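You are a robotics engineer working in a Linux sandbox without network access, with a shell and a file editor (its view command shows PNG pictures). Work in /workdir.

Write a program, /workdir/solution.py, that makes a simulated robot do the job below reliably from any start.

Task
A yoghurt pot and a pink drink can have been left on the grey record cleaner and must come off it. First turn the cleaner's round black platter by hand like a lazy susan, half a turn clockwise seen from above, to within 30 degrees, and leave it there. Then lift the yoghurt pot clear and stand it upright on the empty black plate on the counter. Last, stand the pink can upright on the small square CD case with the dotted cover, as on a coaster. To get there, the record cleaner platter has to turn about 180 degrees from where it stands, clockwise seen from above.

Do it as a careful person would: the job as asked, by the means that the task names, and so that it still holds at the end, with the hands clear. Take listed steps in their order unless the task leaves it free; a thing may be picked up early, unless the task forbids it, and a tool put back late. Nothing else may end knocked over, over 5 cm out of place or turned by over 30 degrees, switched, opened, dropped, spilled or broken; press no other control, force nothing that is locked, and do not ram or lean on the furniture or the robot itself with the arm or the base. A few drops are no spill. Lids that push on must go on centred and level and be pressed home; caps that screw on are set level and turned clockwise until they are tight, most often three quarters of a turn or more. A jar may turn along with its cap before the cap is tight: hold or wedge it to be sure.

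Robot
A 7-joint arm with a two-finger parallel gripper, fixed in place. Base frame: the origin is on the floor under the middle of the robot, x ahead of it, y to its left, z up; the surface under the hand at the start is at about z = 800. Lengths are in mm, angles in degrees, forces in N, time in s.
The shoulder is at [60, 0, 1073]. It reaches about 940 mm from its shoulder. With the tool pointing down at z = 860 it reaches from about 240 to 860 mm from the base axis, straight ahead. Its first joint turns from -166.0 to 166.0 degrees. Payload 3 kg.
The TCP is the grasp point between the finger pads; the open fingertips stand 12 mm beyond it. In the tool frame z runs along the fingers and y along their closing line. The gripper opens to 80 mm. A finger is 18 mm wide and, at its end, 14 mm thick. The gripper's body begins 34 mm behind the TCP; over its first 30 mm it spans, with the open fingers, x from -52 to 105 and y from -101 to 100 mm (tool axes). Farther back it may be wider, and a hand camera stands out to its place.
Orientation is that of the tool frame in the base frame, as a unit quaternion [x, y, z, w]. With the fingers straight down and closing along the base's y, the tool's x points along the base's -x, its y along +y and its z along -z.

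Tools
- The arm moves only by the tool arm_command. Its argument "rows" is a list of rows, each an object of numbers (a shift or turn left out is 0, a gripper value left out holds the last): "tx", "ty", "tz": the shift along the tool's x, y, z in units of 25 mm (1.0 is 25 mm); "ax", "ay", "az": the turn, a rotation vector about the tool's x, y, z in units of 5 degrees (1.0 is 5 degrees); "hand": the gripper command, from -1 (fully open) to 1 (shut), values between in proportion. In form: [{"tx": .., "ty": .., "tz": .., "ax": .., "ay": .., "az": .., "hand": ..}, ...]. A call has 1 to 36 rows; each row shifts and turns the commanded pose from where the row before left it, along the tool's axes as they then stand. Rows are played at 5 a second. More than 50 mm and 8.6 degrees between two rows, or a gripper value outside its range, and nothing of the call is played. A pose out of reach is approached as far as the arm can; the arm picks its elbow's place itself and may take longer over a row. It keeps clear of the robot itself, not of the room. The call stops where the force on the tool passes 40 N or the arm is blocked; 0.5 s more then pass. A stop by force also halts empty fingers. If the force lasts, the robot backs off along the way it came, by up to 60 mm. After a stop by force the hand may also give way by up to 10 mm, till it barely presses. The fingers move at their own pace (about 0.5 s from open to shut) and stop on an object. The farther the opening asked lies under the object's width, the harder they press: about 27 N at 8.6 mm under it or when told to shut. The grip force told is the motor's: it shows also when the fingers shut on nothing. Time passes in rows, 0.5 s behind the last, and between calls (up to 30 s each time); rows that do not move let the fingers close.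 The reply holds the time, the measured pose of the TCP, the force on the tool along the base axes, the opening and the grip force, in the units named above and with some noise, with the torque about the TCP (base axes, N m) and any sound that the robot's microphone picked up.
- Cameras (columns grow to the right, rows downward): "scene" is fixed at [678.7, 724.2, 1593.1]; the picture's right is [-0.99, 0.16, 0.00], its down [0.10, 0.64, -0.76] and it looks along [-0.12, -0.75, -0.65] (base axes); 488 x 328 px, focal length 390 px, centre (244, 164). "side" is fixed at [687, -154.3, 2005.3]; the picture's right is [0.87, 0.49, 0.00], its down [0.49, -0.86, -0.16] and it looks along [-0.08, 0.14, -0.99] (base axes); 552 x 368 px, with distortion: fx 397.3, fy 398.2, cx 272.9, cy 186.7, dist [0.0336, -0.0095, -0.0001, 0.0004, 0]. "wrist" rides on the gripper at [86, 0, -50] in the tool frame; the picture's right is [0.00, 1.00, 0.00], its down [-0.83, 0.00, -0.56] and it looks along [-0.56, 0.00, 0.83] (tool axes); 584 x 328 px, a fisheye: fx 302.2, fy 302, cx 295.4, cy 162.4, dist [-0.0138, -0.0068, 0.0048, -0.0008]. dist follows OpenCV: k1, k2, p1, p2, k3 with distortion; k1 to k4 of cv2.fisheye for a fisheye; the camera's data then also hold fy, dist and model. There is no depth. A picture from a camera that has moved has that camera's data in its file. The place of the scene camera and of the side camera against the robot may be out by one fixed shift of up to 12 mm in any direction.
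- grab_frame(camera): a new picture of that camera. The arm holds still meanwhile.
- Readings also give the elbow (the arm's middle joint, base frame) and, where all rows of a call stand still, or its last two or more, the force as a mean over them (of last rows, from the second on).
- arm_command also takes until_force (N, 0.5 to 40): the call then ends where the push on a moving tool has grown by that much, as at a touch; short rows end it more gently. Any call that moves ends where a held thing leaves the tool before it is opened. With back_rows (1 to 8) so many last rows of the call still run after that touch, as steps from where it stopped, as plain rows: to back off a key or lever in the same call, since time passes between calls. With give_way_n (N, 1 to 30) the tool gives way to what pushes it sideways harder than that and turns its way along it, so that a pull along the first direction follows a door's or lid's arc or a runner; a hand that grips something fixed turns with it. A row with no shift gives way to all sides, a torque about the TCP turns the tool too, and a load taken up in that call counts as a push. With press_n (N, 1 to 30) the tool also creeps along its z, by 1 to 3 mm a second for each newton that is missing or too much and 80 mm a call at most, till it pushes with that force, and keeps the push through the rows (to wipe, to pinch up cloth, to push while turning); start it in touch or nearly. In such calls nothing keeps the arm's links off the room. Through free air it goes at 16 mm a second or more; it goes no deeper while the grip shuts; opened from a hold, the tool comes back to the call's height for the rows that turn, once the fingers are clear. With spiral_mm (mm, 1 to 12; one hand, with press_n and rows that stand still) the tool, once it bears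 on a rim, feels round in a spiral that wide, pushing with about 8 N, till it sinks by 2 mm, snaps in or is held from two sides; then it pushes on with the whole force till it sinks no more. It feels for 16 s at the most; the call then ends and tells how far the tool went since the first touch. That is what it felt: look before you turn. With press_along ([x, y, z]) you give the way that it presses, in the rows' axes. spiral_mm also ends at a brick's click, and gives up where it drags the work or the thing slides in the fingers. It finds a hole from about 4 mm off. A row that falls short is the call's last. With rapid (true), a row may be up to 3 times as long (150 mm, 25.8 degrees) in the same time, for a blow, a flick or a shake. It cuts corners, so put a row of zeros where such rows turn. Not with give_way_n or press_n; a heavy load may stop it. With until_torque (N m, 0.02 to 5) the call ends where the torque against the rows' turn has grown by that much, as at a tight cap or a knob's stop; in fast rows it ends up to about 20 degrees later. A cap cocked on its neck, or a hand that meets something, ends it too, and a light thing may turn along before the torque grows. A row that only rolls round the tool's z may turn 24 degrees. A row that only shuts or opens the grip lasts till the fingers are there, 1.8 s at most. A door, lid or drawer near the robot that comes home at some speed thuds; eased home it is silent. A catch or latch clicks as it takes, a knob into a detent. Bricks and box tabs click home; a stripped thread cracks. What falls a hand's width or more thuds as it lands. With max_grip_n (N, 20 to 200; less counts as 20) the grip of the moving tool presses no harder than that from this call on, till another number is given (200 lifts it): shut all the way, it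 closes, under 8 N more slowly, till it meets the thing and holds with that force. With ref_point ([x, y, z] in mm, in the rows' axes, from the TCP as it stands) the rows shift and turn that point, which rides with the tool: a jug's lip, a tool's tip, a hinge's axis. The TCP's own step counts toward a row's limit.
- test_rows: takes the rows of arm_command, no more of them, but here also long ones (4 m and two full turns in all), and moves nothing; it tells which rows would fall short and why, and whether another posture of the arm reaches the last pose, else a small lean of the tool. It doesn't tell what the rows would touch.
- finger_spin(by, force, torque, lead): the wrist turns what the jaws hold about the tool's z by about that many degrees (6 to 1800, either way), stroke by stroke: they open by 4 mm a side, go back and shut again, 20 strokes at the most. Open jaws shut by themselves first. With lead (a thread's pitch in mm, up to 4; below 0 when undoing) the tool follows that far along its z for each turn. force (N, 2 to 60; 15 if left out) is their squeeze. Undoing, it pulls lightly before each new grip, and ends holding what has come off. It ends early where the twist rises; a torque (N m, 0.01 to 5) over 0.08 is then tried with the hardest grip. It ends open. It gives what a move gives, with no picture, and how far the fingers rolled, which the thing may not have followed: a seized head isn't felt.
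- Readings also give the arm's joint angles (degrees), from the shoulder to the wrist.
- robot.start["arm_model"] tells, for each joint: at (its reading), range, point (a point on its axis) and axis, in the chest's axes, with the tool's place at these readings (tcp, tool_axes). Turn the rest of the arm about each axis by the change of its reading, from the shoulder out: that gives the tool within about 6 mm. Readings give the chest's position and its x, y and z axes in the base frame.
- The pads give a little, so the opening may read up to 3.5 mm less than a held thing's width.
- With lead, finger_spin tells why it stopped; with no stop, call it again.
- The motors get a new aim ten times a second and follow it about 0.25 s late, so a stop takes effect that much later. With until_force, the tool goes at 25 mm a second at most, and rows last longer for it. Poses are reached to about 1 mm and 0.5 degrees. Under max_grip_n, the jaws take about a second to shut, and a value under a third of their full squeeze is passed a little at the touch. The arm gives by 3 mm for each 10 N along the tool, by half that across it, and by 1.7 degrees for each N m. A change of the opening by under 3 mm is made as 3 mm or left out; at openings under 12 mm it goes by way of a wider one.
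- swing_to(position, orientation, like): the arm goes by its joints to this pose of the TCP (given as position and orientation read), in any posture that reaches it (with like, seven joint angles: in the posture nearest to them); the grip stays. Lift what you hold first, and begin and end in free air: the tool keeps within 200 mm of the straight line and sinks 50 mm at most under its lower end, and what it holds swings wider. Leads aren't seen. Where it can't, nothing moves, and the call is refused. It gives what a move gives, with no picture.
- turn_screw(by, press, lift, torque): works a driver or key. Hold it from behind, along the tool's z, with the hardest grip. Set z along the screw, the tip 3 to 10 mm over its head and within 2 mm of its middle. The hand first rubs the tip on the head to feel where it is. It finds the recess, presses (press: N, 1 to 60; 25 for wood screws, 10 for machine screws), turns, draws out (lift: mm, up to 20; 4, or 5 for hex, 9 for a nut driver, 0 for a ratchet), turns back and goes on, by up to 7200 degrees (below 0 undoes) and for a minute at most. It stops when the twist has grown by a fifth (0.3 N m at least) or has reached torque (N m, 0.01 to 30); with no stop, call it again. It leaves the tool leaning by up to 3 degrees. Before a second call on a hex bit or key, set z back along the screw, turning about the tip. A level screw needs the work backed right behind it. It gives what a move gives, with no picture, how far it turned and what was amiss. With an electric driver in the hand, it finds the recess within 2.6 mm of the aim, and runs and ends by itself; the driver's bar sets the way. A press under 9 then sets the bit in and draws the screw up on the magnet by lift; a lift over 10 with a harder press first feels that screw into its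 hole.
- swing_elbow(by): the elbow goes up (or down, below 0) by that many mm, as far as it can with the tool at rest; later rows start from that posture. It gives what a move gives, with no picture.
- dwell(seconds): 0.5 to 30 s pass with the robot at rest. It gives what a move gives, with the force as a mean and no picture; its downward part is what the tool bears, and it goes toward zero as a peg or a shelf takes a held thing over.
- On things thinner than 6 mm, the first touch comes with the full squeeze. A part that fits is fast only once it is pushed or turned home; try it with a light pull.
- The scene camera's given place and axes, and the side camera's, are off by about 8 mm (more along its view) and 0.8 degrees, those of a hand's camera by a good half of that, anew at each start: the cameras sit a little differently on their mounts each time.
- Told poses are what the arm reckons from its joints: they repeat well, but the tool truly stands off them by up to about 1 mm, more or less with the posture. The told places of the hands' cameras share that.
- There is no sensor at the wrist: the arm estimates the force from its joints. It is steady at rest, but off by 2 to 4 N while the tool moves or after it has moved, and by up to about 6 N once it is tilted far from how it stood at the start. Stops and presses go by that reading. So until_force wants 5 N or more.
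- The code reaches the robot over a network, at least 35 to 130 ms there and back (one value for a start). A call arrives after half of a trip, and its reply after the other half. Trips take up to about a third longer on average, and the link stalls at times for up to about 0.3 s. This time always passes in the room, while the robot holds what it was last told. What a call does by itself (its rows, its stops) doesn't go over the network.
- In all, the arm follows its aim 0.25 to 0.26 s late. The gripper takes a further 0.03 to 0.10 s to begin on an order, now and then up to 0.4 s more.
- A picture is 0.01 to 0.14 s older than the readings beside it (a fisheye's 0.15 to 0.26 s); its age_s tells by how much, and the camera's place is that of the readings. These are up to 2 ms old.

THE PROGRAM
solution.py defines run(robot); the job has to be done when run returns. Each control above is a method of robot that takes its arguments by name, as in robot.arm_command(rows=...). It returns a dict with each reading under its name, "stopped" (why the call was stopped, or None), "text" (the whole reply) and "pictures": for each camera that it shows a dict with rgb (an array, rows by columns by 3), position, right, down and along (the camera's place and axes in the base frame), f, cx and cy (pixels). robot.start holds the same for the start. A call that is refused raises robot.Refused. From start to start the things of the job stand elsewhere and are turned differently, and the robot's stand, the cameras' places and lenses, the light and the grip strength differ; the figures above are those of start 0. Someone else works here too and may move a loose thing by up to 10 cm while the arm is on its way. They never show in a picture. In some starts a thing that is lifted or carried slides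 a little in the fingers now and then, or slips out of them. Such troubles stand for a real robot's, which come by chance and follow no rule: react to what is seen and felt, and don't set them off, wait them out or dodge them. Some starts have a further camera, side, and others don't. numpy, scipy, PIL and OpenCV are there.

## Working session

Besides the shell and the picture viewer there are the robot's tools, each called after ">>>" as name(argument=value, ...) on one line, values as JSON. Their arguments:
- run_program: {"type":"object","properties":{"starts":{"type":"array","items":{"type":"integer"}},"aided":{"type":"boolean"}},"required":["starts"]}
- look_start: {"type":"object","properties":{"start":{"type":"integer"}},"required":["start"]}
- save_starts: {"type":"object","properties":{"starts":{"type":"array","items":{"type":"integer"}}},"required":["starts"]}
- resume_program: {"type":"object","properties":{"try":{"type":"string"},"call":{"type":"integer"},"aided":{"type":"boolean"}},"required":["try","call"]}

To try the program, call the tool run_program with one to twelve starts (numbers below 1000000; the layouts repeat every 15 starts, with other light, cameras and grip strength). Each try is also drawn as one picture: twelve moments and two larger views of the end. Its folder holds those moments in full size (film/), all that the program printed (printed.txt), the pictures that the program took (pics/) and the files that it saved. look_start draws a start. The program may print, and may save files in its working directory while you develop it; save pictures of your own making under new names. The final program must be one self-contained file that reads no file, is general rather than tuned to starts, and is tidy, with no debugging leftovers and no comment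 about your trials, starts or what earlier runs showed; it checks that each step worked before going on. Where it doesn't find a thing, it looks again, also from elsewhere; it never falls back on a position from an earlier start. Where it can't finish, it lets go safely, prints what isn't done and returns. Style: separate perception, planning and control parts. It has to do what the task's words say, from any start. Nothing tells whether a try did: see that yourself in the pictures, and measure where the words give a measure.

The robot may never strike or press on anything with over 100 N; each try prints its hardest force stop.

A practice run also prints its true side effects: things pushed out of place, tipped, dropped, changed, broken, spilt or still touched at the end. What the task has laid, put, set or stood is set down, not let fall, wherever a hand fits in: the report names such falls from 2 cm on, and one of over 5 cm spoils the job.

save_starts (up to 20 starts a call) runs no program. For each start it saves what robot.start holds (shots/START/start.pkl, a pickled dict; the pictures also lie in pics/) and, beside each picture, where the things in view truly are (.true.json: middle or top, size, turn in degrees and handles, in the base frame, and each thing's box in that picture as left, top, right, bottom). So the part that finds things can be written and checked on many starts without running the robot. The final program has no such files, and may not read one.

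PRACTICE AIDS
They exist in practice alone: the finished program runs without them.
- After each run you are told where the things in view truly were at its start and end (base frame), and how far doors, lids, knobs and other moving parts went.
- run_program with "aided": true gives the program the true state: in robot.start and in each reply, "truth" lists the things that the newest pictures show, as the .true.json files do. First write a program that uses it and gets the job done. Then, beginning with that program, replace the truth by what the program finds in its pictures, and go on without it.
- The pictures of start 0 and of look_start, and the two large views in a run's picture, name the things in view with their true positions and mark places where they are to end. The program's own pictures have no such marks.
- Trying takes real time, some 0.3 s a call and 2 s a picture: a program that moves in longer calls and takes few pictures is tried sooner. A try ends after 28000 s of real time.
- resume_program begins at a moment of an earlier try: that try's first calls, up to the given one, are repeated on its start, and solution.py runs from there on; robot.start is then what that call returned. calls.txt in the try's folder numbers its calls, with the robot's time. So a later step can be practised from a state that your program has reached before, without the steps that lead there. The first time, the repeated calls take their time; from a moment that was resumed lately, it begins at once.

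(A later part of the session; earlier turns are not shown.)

```bash
cd /workdir && cat dev/p2_perc.py | head -500
```

```text
# ----------------------------------------------------------------------------------------------
# Perception
#
# A picture is rectified onto the level plane in which a feature lies, and a model of the feature
# is slid over it. Pixels are three logarithms: brightness, red over green and blue over green.
# Their differences hardly depend on shade, exposure or colour cast.
# ----------------------------------------------------------------------------------------------

class View:
    """A picture with its camera. hidden lists convex bodies (points) that block the sight."""

    def __init__(self, picture, hidden=()):
        self.rgb = np.asarray(picture["rgb"], np.float32)
        self.told_origin = np.array(picture["position"], float)
        self.told_axes = np.column_stack([picture[key] for key in ("right", "down", "along")])
        self.focal = np.array([picture["f"], picture.get("fy", picture["f"])])
        self.centre = np.array([picture["cx"], picture["cy"]]) - 0.5
        self.fisheye = picture.get("model") == "fisheye"
        self.dist = np.array(picture.get("dist", np.zeros(5)), float)
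        self.hidden = list(hidden)
        self.remount(np.zeros(6))

    def remount(self, error):
        """Allow for the camera's error on its mount: a shift and a turn, in its own axes."""
        self.origin = self.told_origin + self.told_axes @ error[:3]
        self.axes = self.told_axes @ Rotation.from_rotvec(error[3:], degrees=True).as_matrix()
        self.clear = np.zeros(self.rgb.shape[:2], np.float32)
        self.clear[3:-3, 3:-3] = 1.0
        for body in self.hidden:
            self.blank_out(body)
        return self

    def blank_out(self, body):
        """Have the part of the picture that a convex body fills ignored."""
        pixels = self.project(body)
        pixels = np.round(pixels[pixels[:, 0] > -9000]).astype(np.int32)
        if len(pixels):
            hull = cv2.convexHull(pixels)
            cv2.fillConvexPoly(self.clear, hull, 0.0)
            cv2.polylines(self.clear, [hull], True, 0.0, 9)

    def project(self, points):
        """Pixels of points; far outside the picture for those that the lens can't show."""
        x, y, z = np.moveaxis((points - self.origin) @ self.axes, -1, 0)
        k = self.dist
        aside = np.hypot(x, y) + 1e-9
        angle = np.arctan2(aside, z)
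        if self.fisheye:
            gain = angle * np.polyval([k[3], k[2], k[1], k[0], 1.0], angle ** 2) / aside
            u, v = x * gain, y * gain
        else:
            x, y = x / np.maximum(z, aside / 2), y / np.maximum(z, aside / 2)
            square = x * x + y * y
            gain = np.polyval([k[4], k[1], k[0], 1.0], square)
            u = x * gain + 2 * k[2] * x * y + k[3] * (square + 2 * x * x)
            v = y * gain + 2 * k[3] * x * y + k[2] * (square + 2 * y * y)
        shown = angle < (1.5 if self.fisheye else 1.0)
        return np.where(shown[..., None], np.stack([u, v], -1) * self.focal + self.centre, -9999.0)

    def cast(self, points, z):
        """Where the sight lines through points meet the level z."""
        rays = points - self.origin
        return self.origin + rays * ((z - self.origin[2]) / rays[..., 2:])

    def aim(self, z):
        """The point at level z in the middle of the picture."""
        return self.cast(self.origin + self.axes[:, 2], z)

    def pixel_size(self, point):
        return np.linalg.norm(point - self.origin, axis=-1) / self.focal[0]

    def layers_at(self, grid, blur):
        """The pixel values at a grid of points, and as a fourth layer 1 where they are in sight."""
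        logs = np.log(cv2.GaussianBlur(self.rgb, (0, 0), blur) + 12.0)
        red, green, blue = np.moveaxis(logs, -1, 0)
        layers = np.dstack([logs.mean(axis=-1), red - green, blue - green, self.clear])
        return cv2.remap(layers, self.project(grid).astype(np.float32), None, cv2.INTER_LINEAR)


class Plane:
    """A view rectified onto a square of a level plane."""

    def __init__(self, view, middle, half, cell):
        ticks = np.arange(-half, half + cell, cell)
        self.cell, self.corner = cell, middle[:2] - half
        self.nadir, self.camera_height = view.origin[:2], view.origin[2] - middle[2]
        grid = np.stack(np.meshgrid(ticks, ticks, [0.0]), axis=-1)[:, :, 0] + middle
        self.layers = view.layers_at(grid, max(0.5, 0.4 * cell / view.pixel_size(middle)))

    def sample(self, places, probes):
        """Pixel values at the probes of a model put at each place (x, y, yaw), and if in sight."""
        spot = ((places[:, :2] - self.corner) / self.cell).astype(np.float32)
        turn = np.exp(1j * np.radians(places[:, 2:])).astype(np.complex64)
        offsets = turn * ((probes[:, 0] + 1j * probes[:, 1]) / self.cell).astype(np.complex64)
        values = cv2.remap(self.layers, spot[:, :1] + offsets.real, spot[:, 1:] + offsets.imag,
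                           cv2.INTER_LINEAR)
        return values[..., :3], values[..., 3] > 0.99


@dataclass(frozen=True)
class Outline:
    """A model that is an edge; evidence rates the steps in pixel values across it, outward."""
    points: np.ndarray
    normals: np.ndarray
    evidence: object
    least_seen: float = 0.4
    widest_gap: float = 12.0

    @classmethod
    def circle(cls, radius, evidence, count=60, **options):
        normals = toward(np.arange(count) * 360.0 / count)[:, :2]
        return cls(normals * radius, normals, evidence, **options)

    @property
    def size(self):
        return np.linalg.norm(self.points, axis=1).max() + self.widest_gap

    def score(self, plane, places, gap):
        gap = min(gap, self.widest_gap)
        inner, inner_seen = plane.sample(places, self.points - self.normals * gap)
        outer, outer_seen = plane.sample(places, self.points + self.normals * gap)
        seen = inner_seen & outer_seen
        votes = np.tanh(self.evidence(*np.moveaxis(outer - inner, -1, 0))) * seen
        return votes.sum(axis=1) / np.maximum(seen.sum(axis=1), self.least_seen * len(self.points))


@dataclass(frozen=True)
class Pattern:
    """A model that is a set of coloured spots; it scores by correlation."""
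    points: np.ndarray
    values: np.ndarray
    least_seen: float = 0.5
    light_weight: float = 0.6

    @classmethod
    def of(cls, spots, **options):
        return cls(np.array([point for point, _ in spots], float),
                   np.array([value for _, value in spots], np.float32), **options)

    @property
    def size(self):
        return np.linalg.norm(self.points, axis=1).max()

    def score(self, plane, places, gap):
        return self.match(*plane.sample(places, self.points))

    def match(self, found, seen):
        weight = np.array([self.light_weight, 1.0, 1.0], np.float32)
        wanted, seen = self.values * weight, seen.astype(np.float32)
        found = found * weight * seen[..., None]
        count = seen.sum(axis=1) + 1e-6
        found_sum, wanted_sum = np.einsum("npc->nc", found), seen @ wanted
        joint = np.einsum("npc,pc->n", found, wanted) - (found_sum * wanted_sum).sum(1) / count
        found_spread = np.einsum("npc,npc->n", found, found) - (found_sum ** 2).sum(1) / count
        wanted_spread = seen @ (wanted ** 2).sum(1) - (wanted_sum ** 2).sum(1) / count
        noise = 0.001 * len(wanted)
        correlation = joint / np.sqrt((found_spread + noise) * (wanted_spread + noise))
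        return correlation * np.minimum(1.0, count / (self.least_seen * len(wanted)))


class CanTop:
    """A model of the can's top: a metal lid, and a pink shoulder where the lid doesn't hide it."""
    LID, RIM, SHOULDER, DEPTH = 23.5, 27.5, 31.0, 9.0
    SPOKES = toward(np.arange(0.0, 360.0, 7.5))[:, :2]
    size = 55.0

    def score(self, plane, places, gap):
        shrink = plane.camera_height / (plane.camera_height + self.DEPTH)
        drift = (plane.nadir - places[:, :2]) * (1.0 - shrink)
        ring = self.SPOKES * self.SHOULDER * shrink
        lid, lid_seen = plane.sample(places, self.SPOKES * self.LID)
        shoulder, seen = plane.sample(places + np.pad(drift, ((0, 0), (0, 1))), ring)
        seen &= lid_seen & (np.linalg.norm(drift[:, None] + ring, axis=-1) > self.RIM + 1.0)
        _, red, blue = np.moveaxis(shoulder - lid, -1, 0)
        votes = np.tanh((red - 0.03 - 1.2 * abs(blue - 0.07)) / 0.1) * seen
        return votes.sum(axis=1) / np.maximum(seen.sum(axis=1), 0.45 * len(self.SPOKES))


class CanSide:
    """A model of the can as it lies along x: a pink band at each end of its label."""
    ACROSS = np.arange(-16.0, 17.0, 4.0)
    size = 70.0

    def score(self, plane, places, gap):
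        def across(x):
            return plane.sample(places, np.c_[np.full(len(self.ACROSS), x), self.ACROSS])

        votes = []
        for end in (-1.0, 1.0):
            (band, seen), (beyond, seen_too) = across(end * 46.0), across(end * 66.0)
            pinker = (band - beyond)[..., 1:].sum(axis=-1)
            votes.append((np.tanh((pinker - 0.1) / 0.3) * (seen & seen_too)).mean(axis=1))
        return np.minimum(*votes)


def best_places(model, plane, places, gap, count=1):
    """The best places for a model, well apart from each other."""
    scores = np.concatenate([model.score(plane, places[first:first + 8000], gap)
                             for first in range(0, len(places), 8000)])
    best = []
    for _ in range(count):
        best.append(places[np.argmax(scores)])
        scores[np.hypot(*(places - best[-1])[:, :2].T) < model.size / 2] = -np.inf
    return best


def grid_about(place, half, step, yaws=(0.0,)):
    ticks = np.arange(-(half // step), half // step + 1) * step
    return np.stack(np.meshgrid(ticks, ticks, yaws), axis=-1).reshape(-1, 3) + place


def refine(view, model, place, level, step, yaw_step):
    """The best position, yaw and score of a model close to a place that is good to one step."""
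    middle = at_height(place, level)
    pixel = view.pixel_size(middle)
    plane = Plane(view, middle, model.size + 4 * step, max(0.4, pixel * 0.7))
    while step > 0.3:
        step, yaw_step = step / 2, yaw_step / 2
        places = grid_about(place, 2.5 * step, step, np.unique(np.arange(-2, 3) * yaw_step))
        place, = best_places(model, plane, places, max(step, 1.3 * pixel))
    score = float(model.score(plane, place[None], max(2.0, 2.2 * pixel))[0])
    return at_height(place, level), place[2], score


def fits(view, model, near, within, step, yaw_step=0.0):
    """Slide, and with a yaw_step turn, a model about near and at its level, coarse to fine.

    Returns the best few places, each as its position, its yaw and a score of at most 1.
    """
    plane = Plane(view, near, within + model.size, step / 2)
    yaws = np.arange(0.0, 360.0, yaw_step) if yaw_step else (0.0,)
    places = grid_about(at_height(near, 0), within, step, yaws)
    return [refine(view, model, place, near[2], step, yaw_step)
            for place in best_places(model, plane, places, step, 3 if within > model.size else 1)]


def fit(*arguments):
    return max(fits(*arguments), key=lambda found: found[2])


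PLATTER_RIM = Outline.circle(        # black against grey
    PLATTER_RADIUS, lambda light, red, blue: np.minimum(light / 0.22, 3 - abs(red - blue) / 0.1))
PLATE_RIM = Outline.circle(          # black against wood
    PLATE_RADIUS, lambda light, red, blue: (red - blue) / 0.25 + np.clip(light, -0.1, 0.3))
LID_RING = Outline.circle(           # the white middle of the pot's lid against its purple border
    30.4, lambda light, red, blue: np.min([blue / 0.2, red / 0.08, -light / 0.25], axis=0), 48,
    widest_gap=2.4)


def cover_pattern():
    """The CD case's cover: rows of red, yellow and white dots under a pale title, on orange."""
    colours = {".": (0, 0, 0), "r": (-0.11, 0.06, 0.25), "y": (0.13, -0.23, -0.19),
               "w": (0.34, -0.31, 0.14), "title": (0.12, -0.1, 0.05)}
    spots = [((x, 43), colours["title"]) for x in (-44, -29, 0, 22, 44)]
    spots += [((x, y), colours["."]) for x in (-46, -15, 15, 46) for y in (27, -56)]
    spots += [((x, y), colours["."]) for x in (-61, 61) for y in (12, -15, -42)]
    for y, row in zip((12, -6, -24, -42), ("rryry", "r.ywr", ".rrr.", "yywrr")):
        for x, dot in zip((-46, -23, 0, 23, 46), row):
            spots += [((x + dx, y + dy), colours[dot]) for dx, dy in ((0, 5), (-5, -3), (5, -3))]
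    return Pattern.of(spots)


def deck_pattern():
    """The cleaner's top about the platter: two coloured buttons, a display and a white disc."""
    grey, wood = (0, 0, 0), (0, 0.3, -0.35)
    spots = [((-170, -160), (0.1, -0.3, 0.4)), ((-170, -240), (0, 0.5, 0))] * 2
    spots += [((-124, y), (-0.9, 0, 0.1)) for y in (-185, -215, -245)]
    spots += [((-88, -248), (0.7, 0, -0.05))]
    spots += [((x, y), grey) for x in (-185, -100, 0, 100, 150) for y in (-150, 150) if x or y < 0]
    spots += [((-150, y), grey) for y in (-250, -215, -180, -100, 100)]
    spots += [((x, y), grey) for x in (-95, -30, 50, 140) for y in (-195, -175)]
    spots += [((x, -330), wood) for x in (-150, 0, 120)]
    return Pattern.of(spots)


def label_pattern():
    """The can's label, unrolled: two white panels with print, and cherries under a wave."""
    colours = {".": (0, 0, 0), ":": (-0.3, 0, 0), "#": (0.4, -0.38, -0.13),
               "=": (0.06, -0.35, -0.11), "o": (-0.6, 0.63, -0.08), "~": (-0.4, -0.5, -0.08)}
    rows = ("................................................",
            "###########...#=======#####...................##",
            "###########...#############...============....##",
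            "###########...#====####===#...................##",
            "###########...#==#=####===#.......=====.......##",
            "###########...#############........===........##",
            "###########...#############...................##",
            "###########...#############.............########",
            "###########...#===========#......===..........##",
            "#========##..###################===:ooooooo...##",
            "#========##.==#############===~~~~:ooooooooo..##",
            "#===##==###::~#############=::::::::oooooo::::##",
            "::::::::::::::::::::::::::::::::::::::::::::::::")
    spots = [(toward(7.5 * column) * CAN.radius + UP * (45.5 - 7.3 * line), colours[mark])
             for line, row in enumerate(rows) for column, mark in enumerate(row)]
    return Pattern.of(spots, least_seen=0.25, light_weight=0.25)


COVER, DECK, LABEL = cover_pattern(), deck_pattern(), label_pattern()


def silhouette(view, top, profile, evidence, axes=np.eye(3), **options):
    """The outline that a round thing shows on the level plane through top.

    The profile lists radii, each with its depth under top along the thing's own z.
    """
    circle = toward(np.arange(0.0, 360.0, 4.0))
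    body = top + np.vstack([circle * radius - UP * depth for radius, depth in profile]) @ axes.T
    flat = (view.cast(body, top[2]) - top)[:, :2].astype(np.float32)
    hull = cv2.convexHull(flat)[:, 0] @ [1, 1j]
    hull = np.append(hull, hull[0])
    way = np.r_[0.0, np.cumsum(np.abs(np.diff(hull)))]
    points = np.interp(np.linspace(0, way[-1], 120, endpoint=False), way, hull)
    normals = -1j * (np.roll(points, -1) - np.roll(points, 1))
    normals /= np.abs(normals)
    return Outline(np.c_[points.real, points.imag], np.c_[normals.real, normals.imag], evidence,
                   **options)


@dataclass(frozen=True)
class Sighting:
    """Where a thing was seen. A belief of 1 or more means that it is the thing."""
    position: np.ndarray
    belief: float
    yaw: float = None       # None for a round thing that stands upright


def sight_pot(view, near, within):
    """The foot of the pot, if it stands upright on near's level."""
    top, _, ring = fit(view, LID_RING, near + UP * POT.height, within, 2.4)
    return Sighting(top - UP * POT.height, ring / 0.6)


CAN_PROFILE = np.array([(CanTop.RIM, 0.5), (CAN.radius, 14), (CAN.radius, 106), (24.0, 115)])


def sight_can(view, near, within):
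    """The foot of the can, if it stands upright on near's level."""
    sightings = []
    for top, _, pink in fits(view, CanTop(), near + UP * CAN.height, within, 2.5):
        outline = silhouette(view, top, CAN_PROFILE[:3],
                             lambda light, red, blue: np.hypot(light / 0.6, red / 0.25),
                             widest_gap=2.0)
        top, _, edge = fit(view, outline, top, 7.5, 1.5)
        sightings.append(Sighting(top - UP * CAN.height, pink * edge / 0.37))
    return max(sightings, key=lambda sighting: sighting.belief)


def label_match(view, middle, yaw):
    """How well the label fits a can that lies with its top toward yaw, however it has rolled."""
    tried = list(itertools.product(np.arange(0.0, 360.0, 5.0), (-5.0, -2.5, 0.0, 2.5, 5.0)))
    surface = np.array([(LABEL.points + UP * shift) @ laid(yaw, roll).T for roll, shift in tried])
    to_camera = view.origin - middle
    across = to_camera - toward(yaw) * (to_camera @ toward(yaw))
    facing = surface @ across > 0.45 * CAN.radius * np.linalg.norm(across)
    layers = view.layers_at(middle + surface, 2.0 / view.pixel_size(middle))
    return float(LABEL.match(layers[..., :3], facing & (layers[..., 3] > 0.99)).max())


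def sight_lying_can(view, near, within):
    """The point under the can's middle, if it lies on near's level; the yaw is toward its top."""
    sightings = []
    for ridge, yaw, _ in fits(view, CanSide(), near + UP * 63.0, within, 4.0, 10.0):
        middle = at_height(ridge, near[2] + CAN.radius)
        for step in (8.0, 3.0):
            outline = silhouette(view, middle, CAN_PROFILE - [0, CAN.height / 2],
                                 lambda light, red, blue: np.linalg.norm(
                                     [light / 0.8, red / 0.25, blue / 0.25], axis=0),
                                 laid(yaw), widest_gap=4.0)
            middle, turn, edge = refine(view, outline, at_height(middle, 0), middle[2], step, step)
            yaw += turn
        label, yaw = max((label_match(view, middle, end), end) for end in (yaw, yaw + 180.0))
        sightings.append(Sighting(at_height(middle, near[2]), min(label / 0.55, edge / 0.6), yaw))
    return max(sightings, key=lambda sighting: sighting.belief)


def sight_plate(view, near, within):
    """The middle of the plate's well."""
    rim, _, score = fit(view, PLATE_RIM, at_height(near, PLATE_RIM_Z), within, 8.0)
    return Sighting(at_height(rim, PLATE_WELL_Z), score / 0.6)


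def sight_case(view, near, within):
    """The middle of the CD case's cover."""
    middle, yaw, score = fit(view, COVER, at_height(near, CASE_Z), within, 6.0, 10.0)
    return Sighting(middle, score / 0.72, yaw)


def sight_cleaner(view, near, within):
    """The middle of the platter's top, with the yaw of the housing."""
    pivot, _, _ = fit(view, PLATTER_RIM, at_height(near, PLATTER_Z), within, 8.0)
    outline = silhouette(view, pivot, ((PLATTER_RADIUS, 0), (PLATTER_RADIUS, 18)),
                         PLATTER_RIM.evidence)
    pivot, _, rim = fit(view, outline, pivot, 20.0, 4.0)
    plane = Plane(view, at_height(pivot, DECK_Z + 3), DECK.size + 5, 3.0)
    deck = DECK.score(plane, grid_about(at_height(pivot, 0), 0, 1, range(360)), 0.0)
    return Sighting(pivot, min(rim / 0.45, deck.max() / 0.6), float(deck.argmax()))


def mark_contrast(view, rim, outward):
    """How much each place on the platter's side stands out as a pale spot, degree by degree."""
    # Three bands round the platter: the edge of its top, its side, and the deck at its foot.
    bands = [[rim - outward * inward for inward in (4, 8, 12)],
             [rim - UP * depth for depth in (8, 11, 14)],
             [rim + outward * aside - UP * 22 for aside in (5, 9, 13)]]
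    layers = view.layers_at(np.vstack(bands), 0.6).reshape(3, 3, 360, 4).mean(axis=1)
    light, seen = layers[..., 0], layers[1, :, 3] > 0.99

    def beside(values, offsets):
        return np.mean([np.roll(values, offset, axis=-1) for offset in offsets], axis=0)

    flanks = np.maximum(beside(light, (4, 5, 6)), beside(light, (-4, -5, -6)))
    top, side, deck = beside(light, (-1, 0, 1)) - flanks
    glare = np.maximum(np.maximum(top, deck), 0) + np.maximum(flanks[1] - flanks[0] - 0.2, 0)
    return (side - glare) * (beside(seen, range(-6, 7)) == 1)


def sight_mark(view, pivot):
    """The pale mark on the platter's black side; the yaw is its bearing from the middle."""
    outward = toward(np.arange(360.0))
    rim = pivot + outward * PLATTER_RADIUS
    contrast = np.max([mark_contrast(view, rim + UP * rise, outward) for rise in (-4, 0, 4)], 0)
    to_camera = view.origin - rim
    facing = (to_camera * outward).sum(axis=1) / np.linalg.norm(to_camera, axis=1)
    contrast *= facing / view.pixel_size(rim) > 0.2
    best = int(np.argmax(contrast))
    return Sighting(rim[best], contrast[best] / 0.4, float(best))


SIGHT_ITEM = {POT: (sight_pot,), CAN: (sight_can, sight_lying_can)}
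SIGHT_GOAL = {POT: sight_plate, CAN: sight_case}


def best_sighting(sight, views, *where):
    """Of the believable sightings in these views the one amid the others, or None."""
    found = [s for s in (sight(view, *where) for view in views) if s.belief >= 1]
    return min(found, default=None,
               key=lambda one: sum(span(one.position - s.position) for s in found) - one.belief)


def match_views(views):
    """Features that two views share: the views' indices and the sight lines in camera axes."""
    level, cell, found = COUNTER_Z + 30.0, 1.3, []
    detector = cv2.SIFT_create(1500, contrastThreshold=0.015, enable_precise_upscale=True)
    for view in views:
        plane = Plane(view, view.aim(level), 520.0, cell)
        grey = np.clip(255 * (np.exp(plane.layers[..., 0]) / 267) ** 0.7, 0, 255).astype(np.uint8)
        mask = cv2.erode((plane.layers[..., 3] > 0.99).astype(np.uint8), np.ones((9, 9)))
        keys, descriptors = detector.detectAndCompute(grey, mask)
        points = [at_height(plane.corner + np.array(key.pt) * cell, level) for key in keys]
        rays = (np.reshape(points, (-1, 3)) - view.origin) @ view.axes
        found.append((rays / np.linalg.norm(rays, axis=1, keepdims=True), descriptors))
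    matches = []
    for i, j in itertools.combinations(range(len(views)), 2):
        (rays_i, marks_i), (rays_j, marks_j) = found[i], found[j]
        apart = np.linalg.norm(views[i].origin - views[j].origin)
        if apart > 40 and min(len(rays_i), len(rays_j)) > 2:
            matches += [(i, j, *rays_i[best.queryIdx], *rays_j[best.trainIdx])
                        for best, second in cv2.BFMatcher().knnMatch(marks_i, marks_j, k=2)
                        if best.distance < 0.75 * second.distance]
    return np.reshape(matches, (-1, 8))


def mount_error(views):
    """The hand camera's error on its mount: the one that makes matching sight lines meet.

    Returns it with the number of matches that agree.
    """
    matches = match_views(views)
    first, second = matches[:, :2].T.astype(int)
    told_origins = np.array([view.told_origin for view in views])
    told_axes = np.array([view.told_axes for view in views])

    def meetings(error):
        origins = told_origins + told_axes @ error[:3]
        axes = told_axes @ Rotation.from_rotvec(error[3:], degrees=True).as_matrix()
        a = np.einsum("nij,nj->ni", axes[first], matches[:, 2:5])
        b = np.einsum("nij,nj->ni", axes[second], matches[:, 5:8])
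        across, base = np.cross(a, b), origins[second] - origins[first]
        sine = np.linalg.norm(across, axis=1) + 1e-9
        far_a = (np.cross(base, b) * across).sum(axis=1) / sine ** 2
        far_b = (np.cross(base, a) * across).sum(axis=1) / sine ** 2
        miss = (base * across).sum(axis=1) / sine / np.hypot(far_a, far_b) * views[0].focal[0]
        return miss, origins[first, 2] + a[:, 2] * far_a, sine

    error = np.zeros(6)
    miss, height, sine = meetings(error)
    sound = (abs(miss) < 15) & (abs(height - DECK_Z) < 170) & (sine > 0.08)
    likely = np.array([20.0, 20.0, 20.0, 2.0, 2.0, 2.0])
    for tolerance in (4.0, 1.0, 0.4):
        error = least_squares(lambda e: np.r_[meetings(e)[0][sound], e / likely], error,
                              loss="cauchy", f_scale=tolerance).x
    return error, int((abs(meetings(error)[0][sound]) < 1.0).sum())


class Platter:
    """Keeps count of the platter's clockwise turn. Riders are given as offsets from its middle."""

    def __init__(self, mark, riders):
        self.turned = 0.0
        self.first_mark = mark      # the bearing of its mark before any turn; None if not seen
```

```bash
cd /workdir && tail -n +495 dev/p2_perc.py; cat dev/p3_plan.py
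```

```text
class Platter:
    """Keeps count of the platter's clockwise turn. Riders are given as offsets from its middle."""

    def __init__(self, mark, riders):
        self.turned = 0.0
        self.first_mark = mark      # the bearing of its mark before any turn; None if not seen
        self.seats = riders         # where the riders would stand with the turn undone

    def is_upset(self, offsets):
        """Whether one of these items is not where the counted turn has carried it."""
        return any(span(yaw_matrix(self.turned) @ offset - self.seats[item]) > 12
                   for item, offset in offsets.items() if item in self.seats)

    def slips(self, riders, turned):
        """How far each rider is off its seat at this turn: in or out, and in degrees clockwise."""
        pairs = [(self.seats[item], offset) for item, offset in riders.items() if item in self.seats]
        return [(abs(span(seat) - span(offset)), wrap(bearing(seat) - bearing(offset) - turned))
                for seat, offset in pairs if min(span(seat), span(offset)) > 20]

    def turn_by_riders(self, riders):
        """The turn as told by the rider that has best kept its distance from the middle."""
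        _, slip = min(self.slips(riders, self.turned), default=(0.0, 0.0))
        return self.turned + slip

    def correct(self, mark, riders):
        """Correct the count by the mark's bearing or, where that is None, by the riders."""
        if mark is None:
            self.turned = self.turn_by_riders(riders)
        else:
            # The mark doesn't tell which way round it has come; a pushed rider drags it along.
            turned = self.first_mark - mark
            push = max((slip for _, slip in self.slips(riders, turned)), key=abs, default=0.0)
            self.turned = wrap(turned, self.turned + 100.0 * np.sign(push) * (abs(push) > 6))
        self.seats = {item: yaw_matrix(self.turned) @ offset for item, offset in riders.items()}


class Scene:
    """Where the things were last seen."""

    def __init__(self):
        self.cleaner = None
        self.feet = {}          # where each item stands
        self.fallen = {}        # of an item that lies there instead, the bearing of its top
        self.goals = {}         # where each item is to stand

    def body(self, item):
        if item in self.fallen:
            return lying(item, self.feet[item], self.fallen[item])
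        return standing(item, self.feet[item])

    def obstacles(self, but=()):
        fixed = [Prism(UP * COUNTER_Z, 2000.0)] + (self.cleaner.obstacles() if self.cleaner else [])
        return fixed + [self.body(item) for item in self.feet if item not in but]

    def level_at(self, point):
        """The height at which an item would stand at this point."""
        tops = [self.cleaner.platter(), self.cleaner.housing(), self.cleaner.polisher()]
        tops += [Prism(goal, 70.0) for goal in self.goals.values()]
        return max((top.top[2] for top in tops if top.covers(point)), default=COUNTER_Z)

    def offset(self, item):
        """Where an item stands from the platter's middle."""
        return self.feet[item] - self.cleaner.pivot

    def riders(self):
        """The items on the platter, with their offsets."""
        return {item: self.offset(item) for item, foot in self.feet.items()
                if self.cleaner.platter().covers(foot)}

    def miss(self, item):
        """How far an item stands from the middle of its goal."""
        return span(self.feet[item] - self.goals[item])

    def note_cleaner(self, views, near, within, unless_within=0.0):
        """Update the cleaner's place from these views; tells whether they show it."""
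        found = best_sighting(sight_cleaner, views, near, within)
        if found and span(found.position - near) >= unless_within:
            self.cleaner = Cleaner(found.position, found.yaw)
        return bool(found)

    def note_goal(self, item, views, near, within):
        """Update the place of an item's goal from these views; tells whether they show it."""
        found = best_sighting(SIGHT_GOAL[item], views, near, within)
        if found:
            self.goals[item] = found.position
        return bool(found)

    def sightings(self, sight, view, near, within):
        """Sightings of an item on the things that it may be on, the likeliest first."""
        levels = dict.fromkeys((near[2], PLATTER_Z, DECK_Z, POLISHER_Z, COUNTER_Z + 5.0))
        for level, window in [(near[2], 15.0)] + [(level, within) for level in levels]:
            if level > view.origin[2] - CAN.height - 40.0:
                continue
            found = best_sighting(sight, [view], at_height(near, level), window)
            if found and abs((base := self.level_at(found.position)) - level) <= 10:
                yield replace(found, position=at_height(found.position, base))

    def note_item(self, item, view, near, within):
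        """Update an item's place from a view; tells whether that shows it, upright or not as it was."""
        sight = sight_lying_can if item in self.fallen else SIGHT_ITEM[item][0]
        found = next(self.sightings(sight, view, near, within), None)
        if found:
            self.note_sighting(item, found)
        return bool(found)

    def note_sighting(self, item, found):
        self.take(item)
        self.feet[item] = found.position
        if found.yaw is not None:
            self.fallen[item] = found.yaw

    def take(self, item):
        """Forget where an item is; returns that place."""
        self.fallen.pop(item, None)
        return self.feet.pop(item, None)


# ----------------------------------------------------------------------------------------------
# Planning
# ----------------------------------------------------------------------------------------------

CONTACT_RADIUS = 124.0      # where the shut fingertips bear on the platter
STROKE_STEP = 5.0
HEADROOM = CAN.height + 20.0    # the hand goes straight down this far to the platter, and up again
CEILING = 1320.0            # the TCP's greatest height on its ways


@dataclass(frozen=True)
class Stroke:
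    """The poses of one drag of the platter, with the fingertips just on it."""
    poses: list
    turn: float             # clockwise


def contact_pose(reach, cleaner, angle, style):
    """The fingertips on the platter, angle clockwise from the point nearest to the robot."""
    follow, twist, lean_out, lean_back = style
    ahead = reach.bearing(cleaner.pivot)
    outward = ahead + 180.0 - angle
    heading = ahead + 180.0 - follow * angle + twist
    pose = Pose(np.zeros(3), heading, toward(ahead) * lean_out + toward(heading) * lean_back)
    tips = pose.to_base([[x, y, FINGERTIP] for x in (-9, 9) for y in (-12, 12)])
    touching = at_height(tips.mean(axis=0), tips[:, 2].min())
    return pose.shifted(cleaner.pivot + toward(outward) * CONTACT_RADIUS - touching)


def plan_stroke(reach, scene, turn, margin):
    """The best stroke toward a clockwise turn that clears all by margin, or None."""
    cleaner, riding = scene.cleaner, scene.riders()
    riders = [scene.body(item) for item in riding]
    sense = 1.0 if turn > 0 else -1.0
    angles = sense * np.arange(-100.0, 101.0, 10.0)
    steps_wanted = int(np.ceil(abs(turn) / 10.0))
    fingers = np.vstack(finger_points(0.0))
    hand = np.vstack([HAND_BODY[HAND_BODY[:, 2] > -130], fingers])
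    found = []
    for style in itertools.product((1.0, 0.7), (-20, 0, 20), (0, 10, 18), (0, 12)):
        poses = [contact_pose(reach, cleaner, angle, style) for angle in angles]
        points = np.array([pose.to_base(hand) for pose in poses])
        body = points[:, :-len(fingers)]
        fixed = clearance(body, scene.obstacles(but=riding))
        fixed[[reach.spare(pose) < 15 for pose in poses]] = -np.inf
        ends = [reach.spare(pose.shifted(UP * HEADROOM)) > 3 for pose in poses]
        for first in np.flatnonzero(ends):
            gap, last, gap_so_far = 0.0, first, np.inf
            for index in range(first, min(len(angles), first + steps_wanted + 1)):
                undo = yaw_matrix(angles[index] - angles[first])
                among_riders = (points[index] - cleaner.pivot) @ undo.T + cleaner.pivot
                here = min(fixed[index], clearance(among_riders, riders) if riders else np.inf)
                if here < margin:
                    break
                gap_so_far = min(gap_so_far, here)
                if ends[index]:
                    gap, last = gap_so_far, index
            if last > first:
                extent = min(10.0 * (last - first), abs(turn))
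                merit = extent + 2 * min(gap, 30.0) - 0.1 * np.abs(style[1:]).sum()
                found.append((merit, style, angles[first], extent))
    if not found:
        return None
    _, style, begin, extent = max(found)
    path = begin + sense * extent * np.r_[0.0, eased(int(extent / STROKE_STEP) + 5)]
    return Stroke([contact_pose(reach, cleaner, angle, style) for angle in path], sense * extent)


def eased(count):
    """Shares of a way for count steps that begin and end slowly."""
    ramp = np.arange(count) + 0.5
    pace = np.minimum(np.minimum(ramp, ramp[::-1]), 3.0)
    return np.cumsum(pace) / pace.sum()


def viewpoint(reach, target, roll, tip, distance):
    """A pose whose camera looks at target from that distance, drawn in as far as reach demands."""
    pose = reach.tipped(target, roll, tip)
    return reach.drawn_in(pose.shifted(-pose.axes @ (CAMERA_AT + CAMERA_ALONG * distance)), 25.0)


def rim_viewpoint(reach, cleaner, angle):
    """A pose whose camera sees the platter's side from an angle to the cleaner's x."""
    outward = toward(cleaner.yaw + angle)
    camera = cleaner.pivot + outward * 300.0 + UP * 220.0
    if angle < 125:     # far out to the left, where only a hand that leans outward gets
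        pose = reach.tipped(camera, -158.0, 32.0)
    else:
        pose = Pose(camera, bearing(outward), outward * -4.0)
    return reach.drawn_in(pose.shifted(-pose.axes @ CAMERA_AT), 15.0)


@dataclass(frozen=True)
class Hold:
    """How an upright item sits in the hand."""
    item: Item
    tip: float
    sag: float = 0.0        # how far it may have slid down

    @property
    def hang(self):
        return self.item.height - self.item.hold_depth + self.sag

    def pose(self, reach, foot, roll):
        """The hand's pose with the item's foot at foot."""
        pose = reach.tipped(foot + UP * self.hang, roll, self.tip)
        return pose.shifted(-pose.axes[:, 2] * PAD)

    def lying_pose(self, under, yaw, swing):
        """The hand's pose on the item as it lies, swung about the item's axis from straight up."""
        item, turn = self.item, laid(yaw, swing)
        axes = turn @ Pose(np.zeros(3), 0.0, toward(0.0) * self.tip).axes
        pads = under + UP * item.radius + turn[:, 2] * (item.height / 2 - item.hold_depth)
        return Pose.from_axes(pads - axes[:, 2] * 2 * PAD, axes)

    def foot(self, pose):
        return pose.to_base([0, 0, PAD]) - UP * self.hang


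ROLLS = np.arange(-195.0, 106.0, 15.0)
SWINGS, FALLEN_TIPS = (0.0, -10.0, 10.0, -20.0, 20.0), (-60, -52, -45, -38)
APPROACH = 55.0             # the last part of the way to an item, along the fingers


def rate_station(reach, pose, obstacles):
    """How good a pose is for taking or leaving an item; -inf where it is unsafe or too far."""
    spare = reach.spare(pose)
    if spare < 8:
        return -np.inf
    hand = pose.to_base(np.vstack([HAND_BODY, *finger_points(OPEN_WIDTH)]))
    way = np.vstack([hand - pose.axes[:, 2] * back for back in (0, APPROACH / 2, APPROACH)])
    gap = clearance(way, obstacles)
    return 2 * min(gap, 22.0) + 0.5 * min(spare, 40.0) if gap > 3 else -np.inf


def plan_set_down(reach, hold, goal, obstacles, roll_now):
    """The best (merit, pose) for standing the held item on goal, or as near as reach allows."""
    inward = -toward(reach.bearing(goal))
    for short in (0.0, 5.0, 10.0, 16.0, 22.0, 28.0):
        poses = [hold.pose(reach, goal + inward * short, roll) for roll in ROLLS]
        merits = [rate_station(reach, pose, obstacles) - 0.05 * abs(roll - roll_now) - 2 * short
                  for pose, roll in zip(poses, ROLLS)]
        if np.isfinite(max(merits)):
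            return max(merits), poses[int(np.argmax(merits))]
    return -np.inf, None


def grasp_pose(reach, scene, hold, angle):
    """The hand's pose on an item; the angle is its roll or, on a fallen item, its swing."""
    item = hold.item
    if item in scene.fallen:
        return hold.lying_pose(scene.feet[item], scene.fallen[item], angle)
    return hold.pose(reach, scene.feet[item], angle)


def plan_grasp(reach, scene, item):
    """The best (Hold, angle) that takes an item and can stand it on its goal, or None."""
    tips, angles = (FALLEN_TIPS, SWINGS) if item in scene.fallen else (item.tips, ROLLS)
    obstacles, found = scene.obstacles(but=[item]), []
    for rank, tip in enumerate(tips):
        hold = Hold(item, tip)
        natural = -180.0 if tip > 0 else 0.0
        onward, _ = plan_set_down(reach, hold, scene.goals[item], obstacles, natural)
        for angle in angles:
            merit = rate_station(reach, grasp_pose(reach, scene, hold, angle), obstacles) + onward
            if np.isfinite(merit):
                found.append((merit - 3 * rank - 0.1 * abs(angle - natural), hold, angle))
    return max(found, key=lambda entry: entry[0])[1:] if found else None


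def plan_travel(reach, start, end, obstacles, hold, margin=25.0):
    """Waypoints up, across and down to end, or to the nearest clear pose over it; or None.

    Things on the counter that aren't known are taken to be as tall as the cleaner's housing.
    """
    obstacles = obstacles + [Prism(UP * DECK_Z, 2000.0)]
    hand = np.vstack([HAND_BODY, *finger_points(OPEN_WIDTH)])

    def clear(poses):
        points = [pose.to_base(hand) for pose in poses]
        points += [item_points(hold.item, hold.foot(pose)) for pose in poses if hold]
        return clearance(np.vstack(points), obstacles) >= margin

    def raised(pose, z):
        return pose.with_height(max(z, pose.position[2]))

    heights = np.arange(min(start.position[2], end.position[2]), CEILING, 12.0)
    end = next((raised(end, z) for z in heights if clear([reach.drawn_in(raised(end, z))])), None)
    for z in heights if end else ():
        first, last = raised(start, z), raised(end, z)
        if clear(reach.between(first, last, np.linspace(0, 1, 25))):
            return first, last, end
    return None
```

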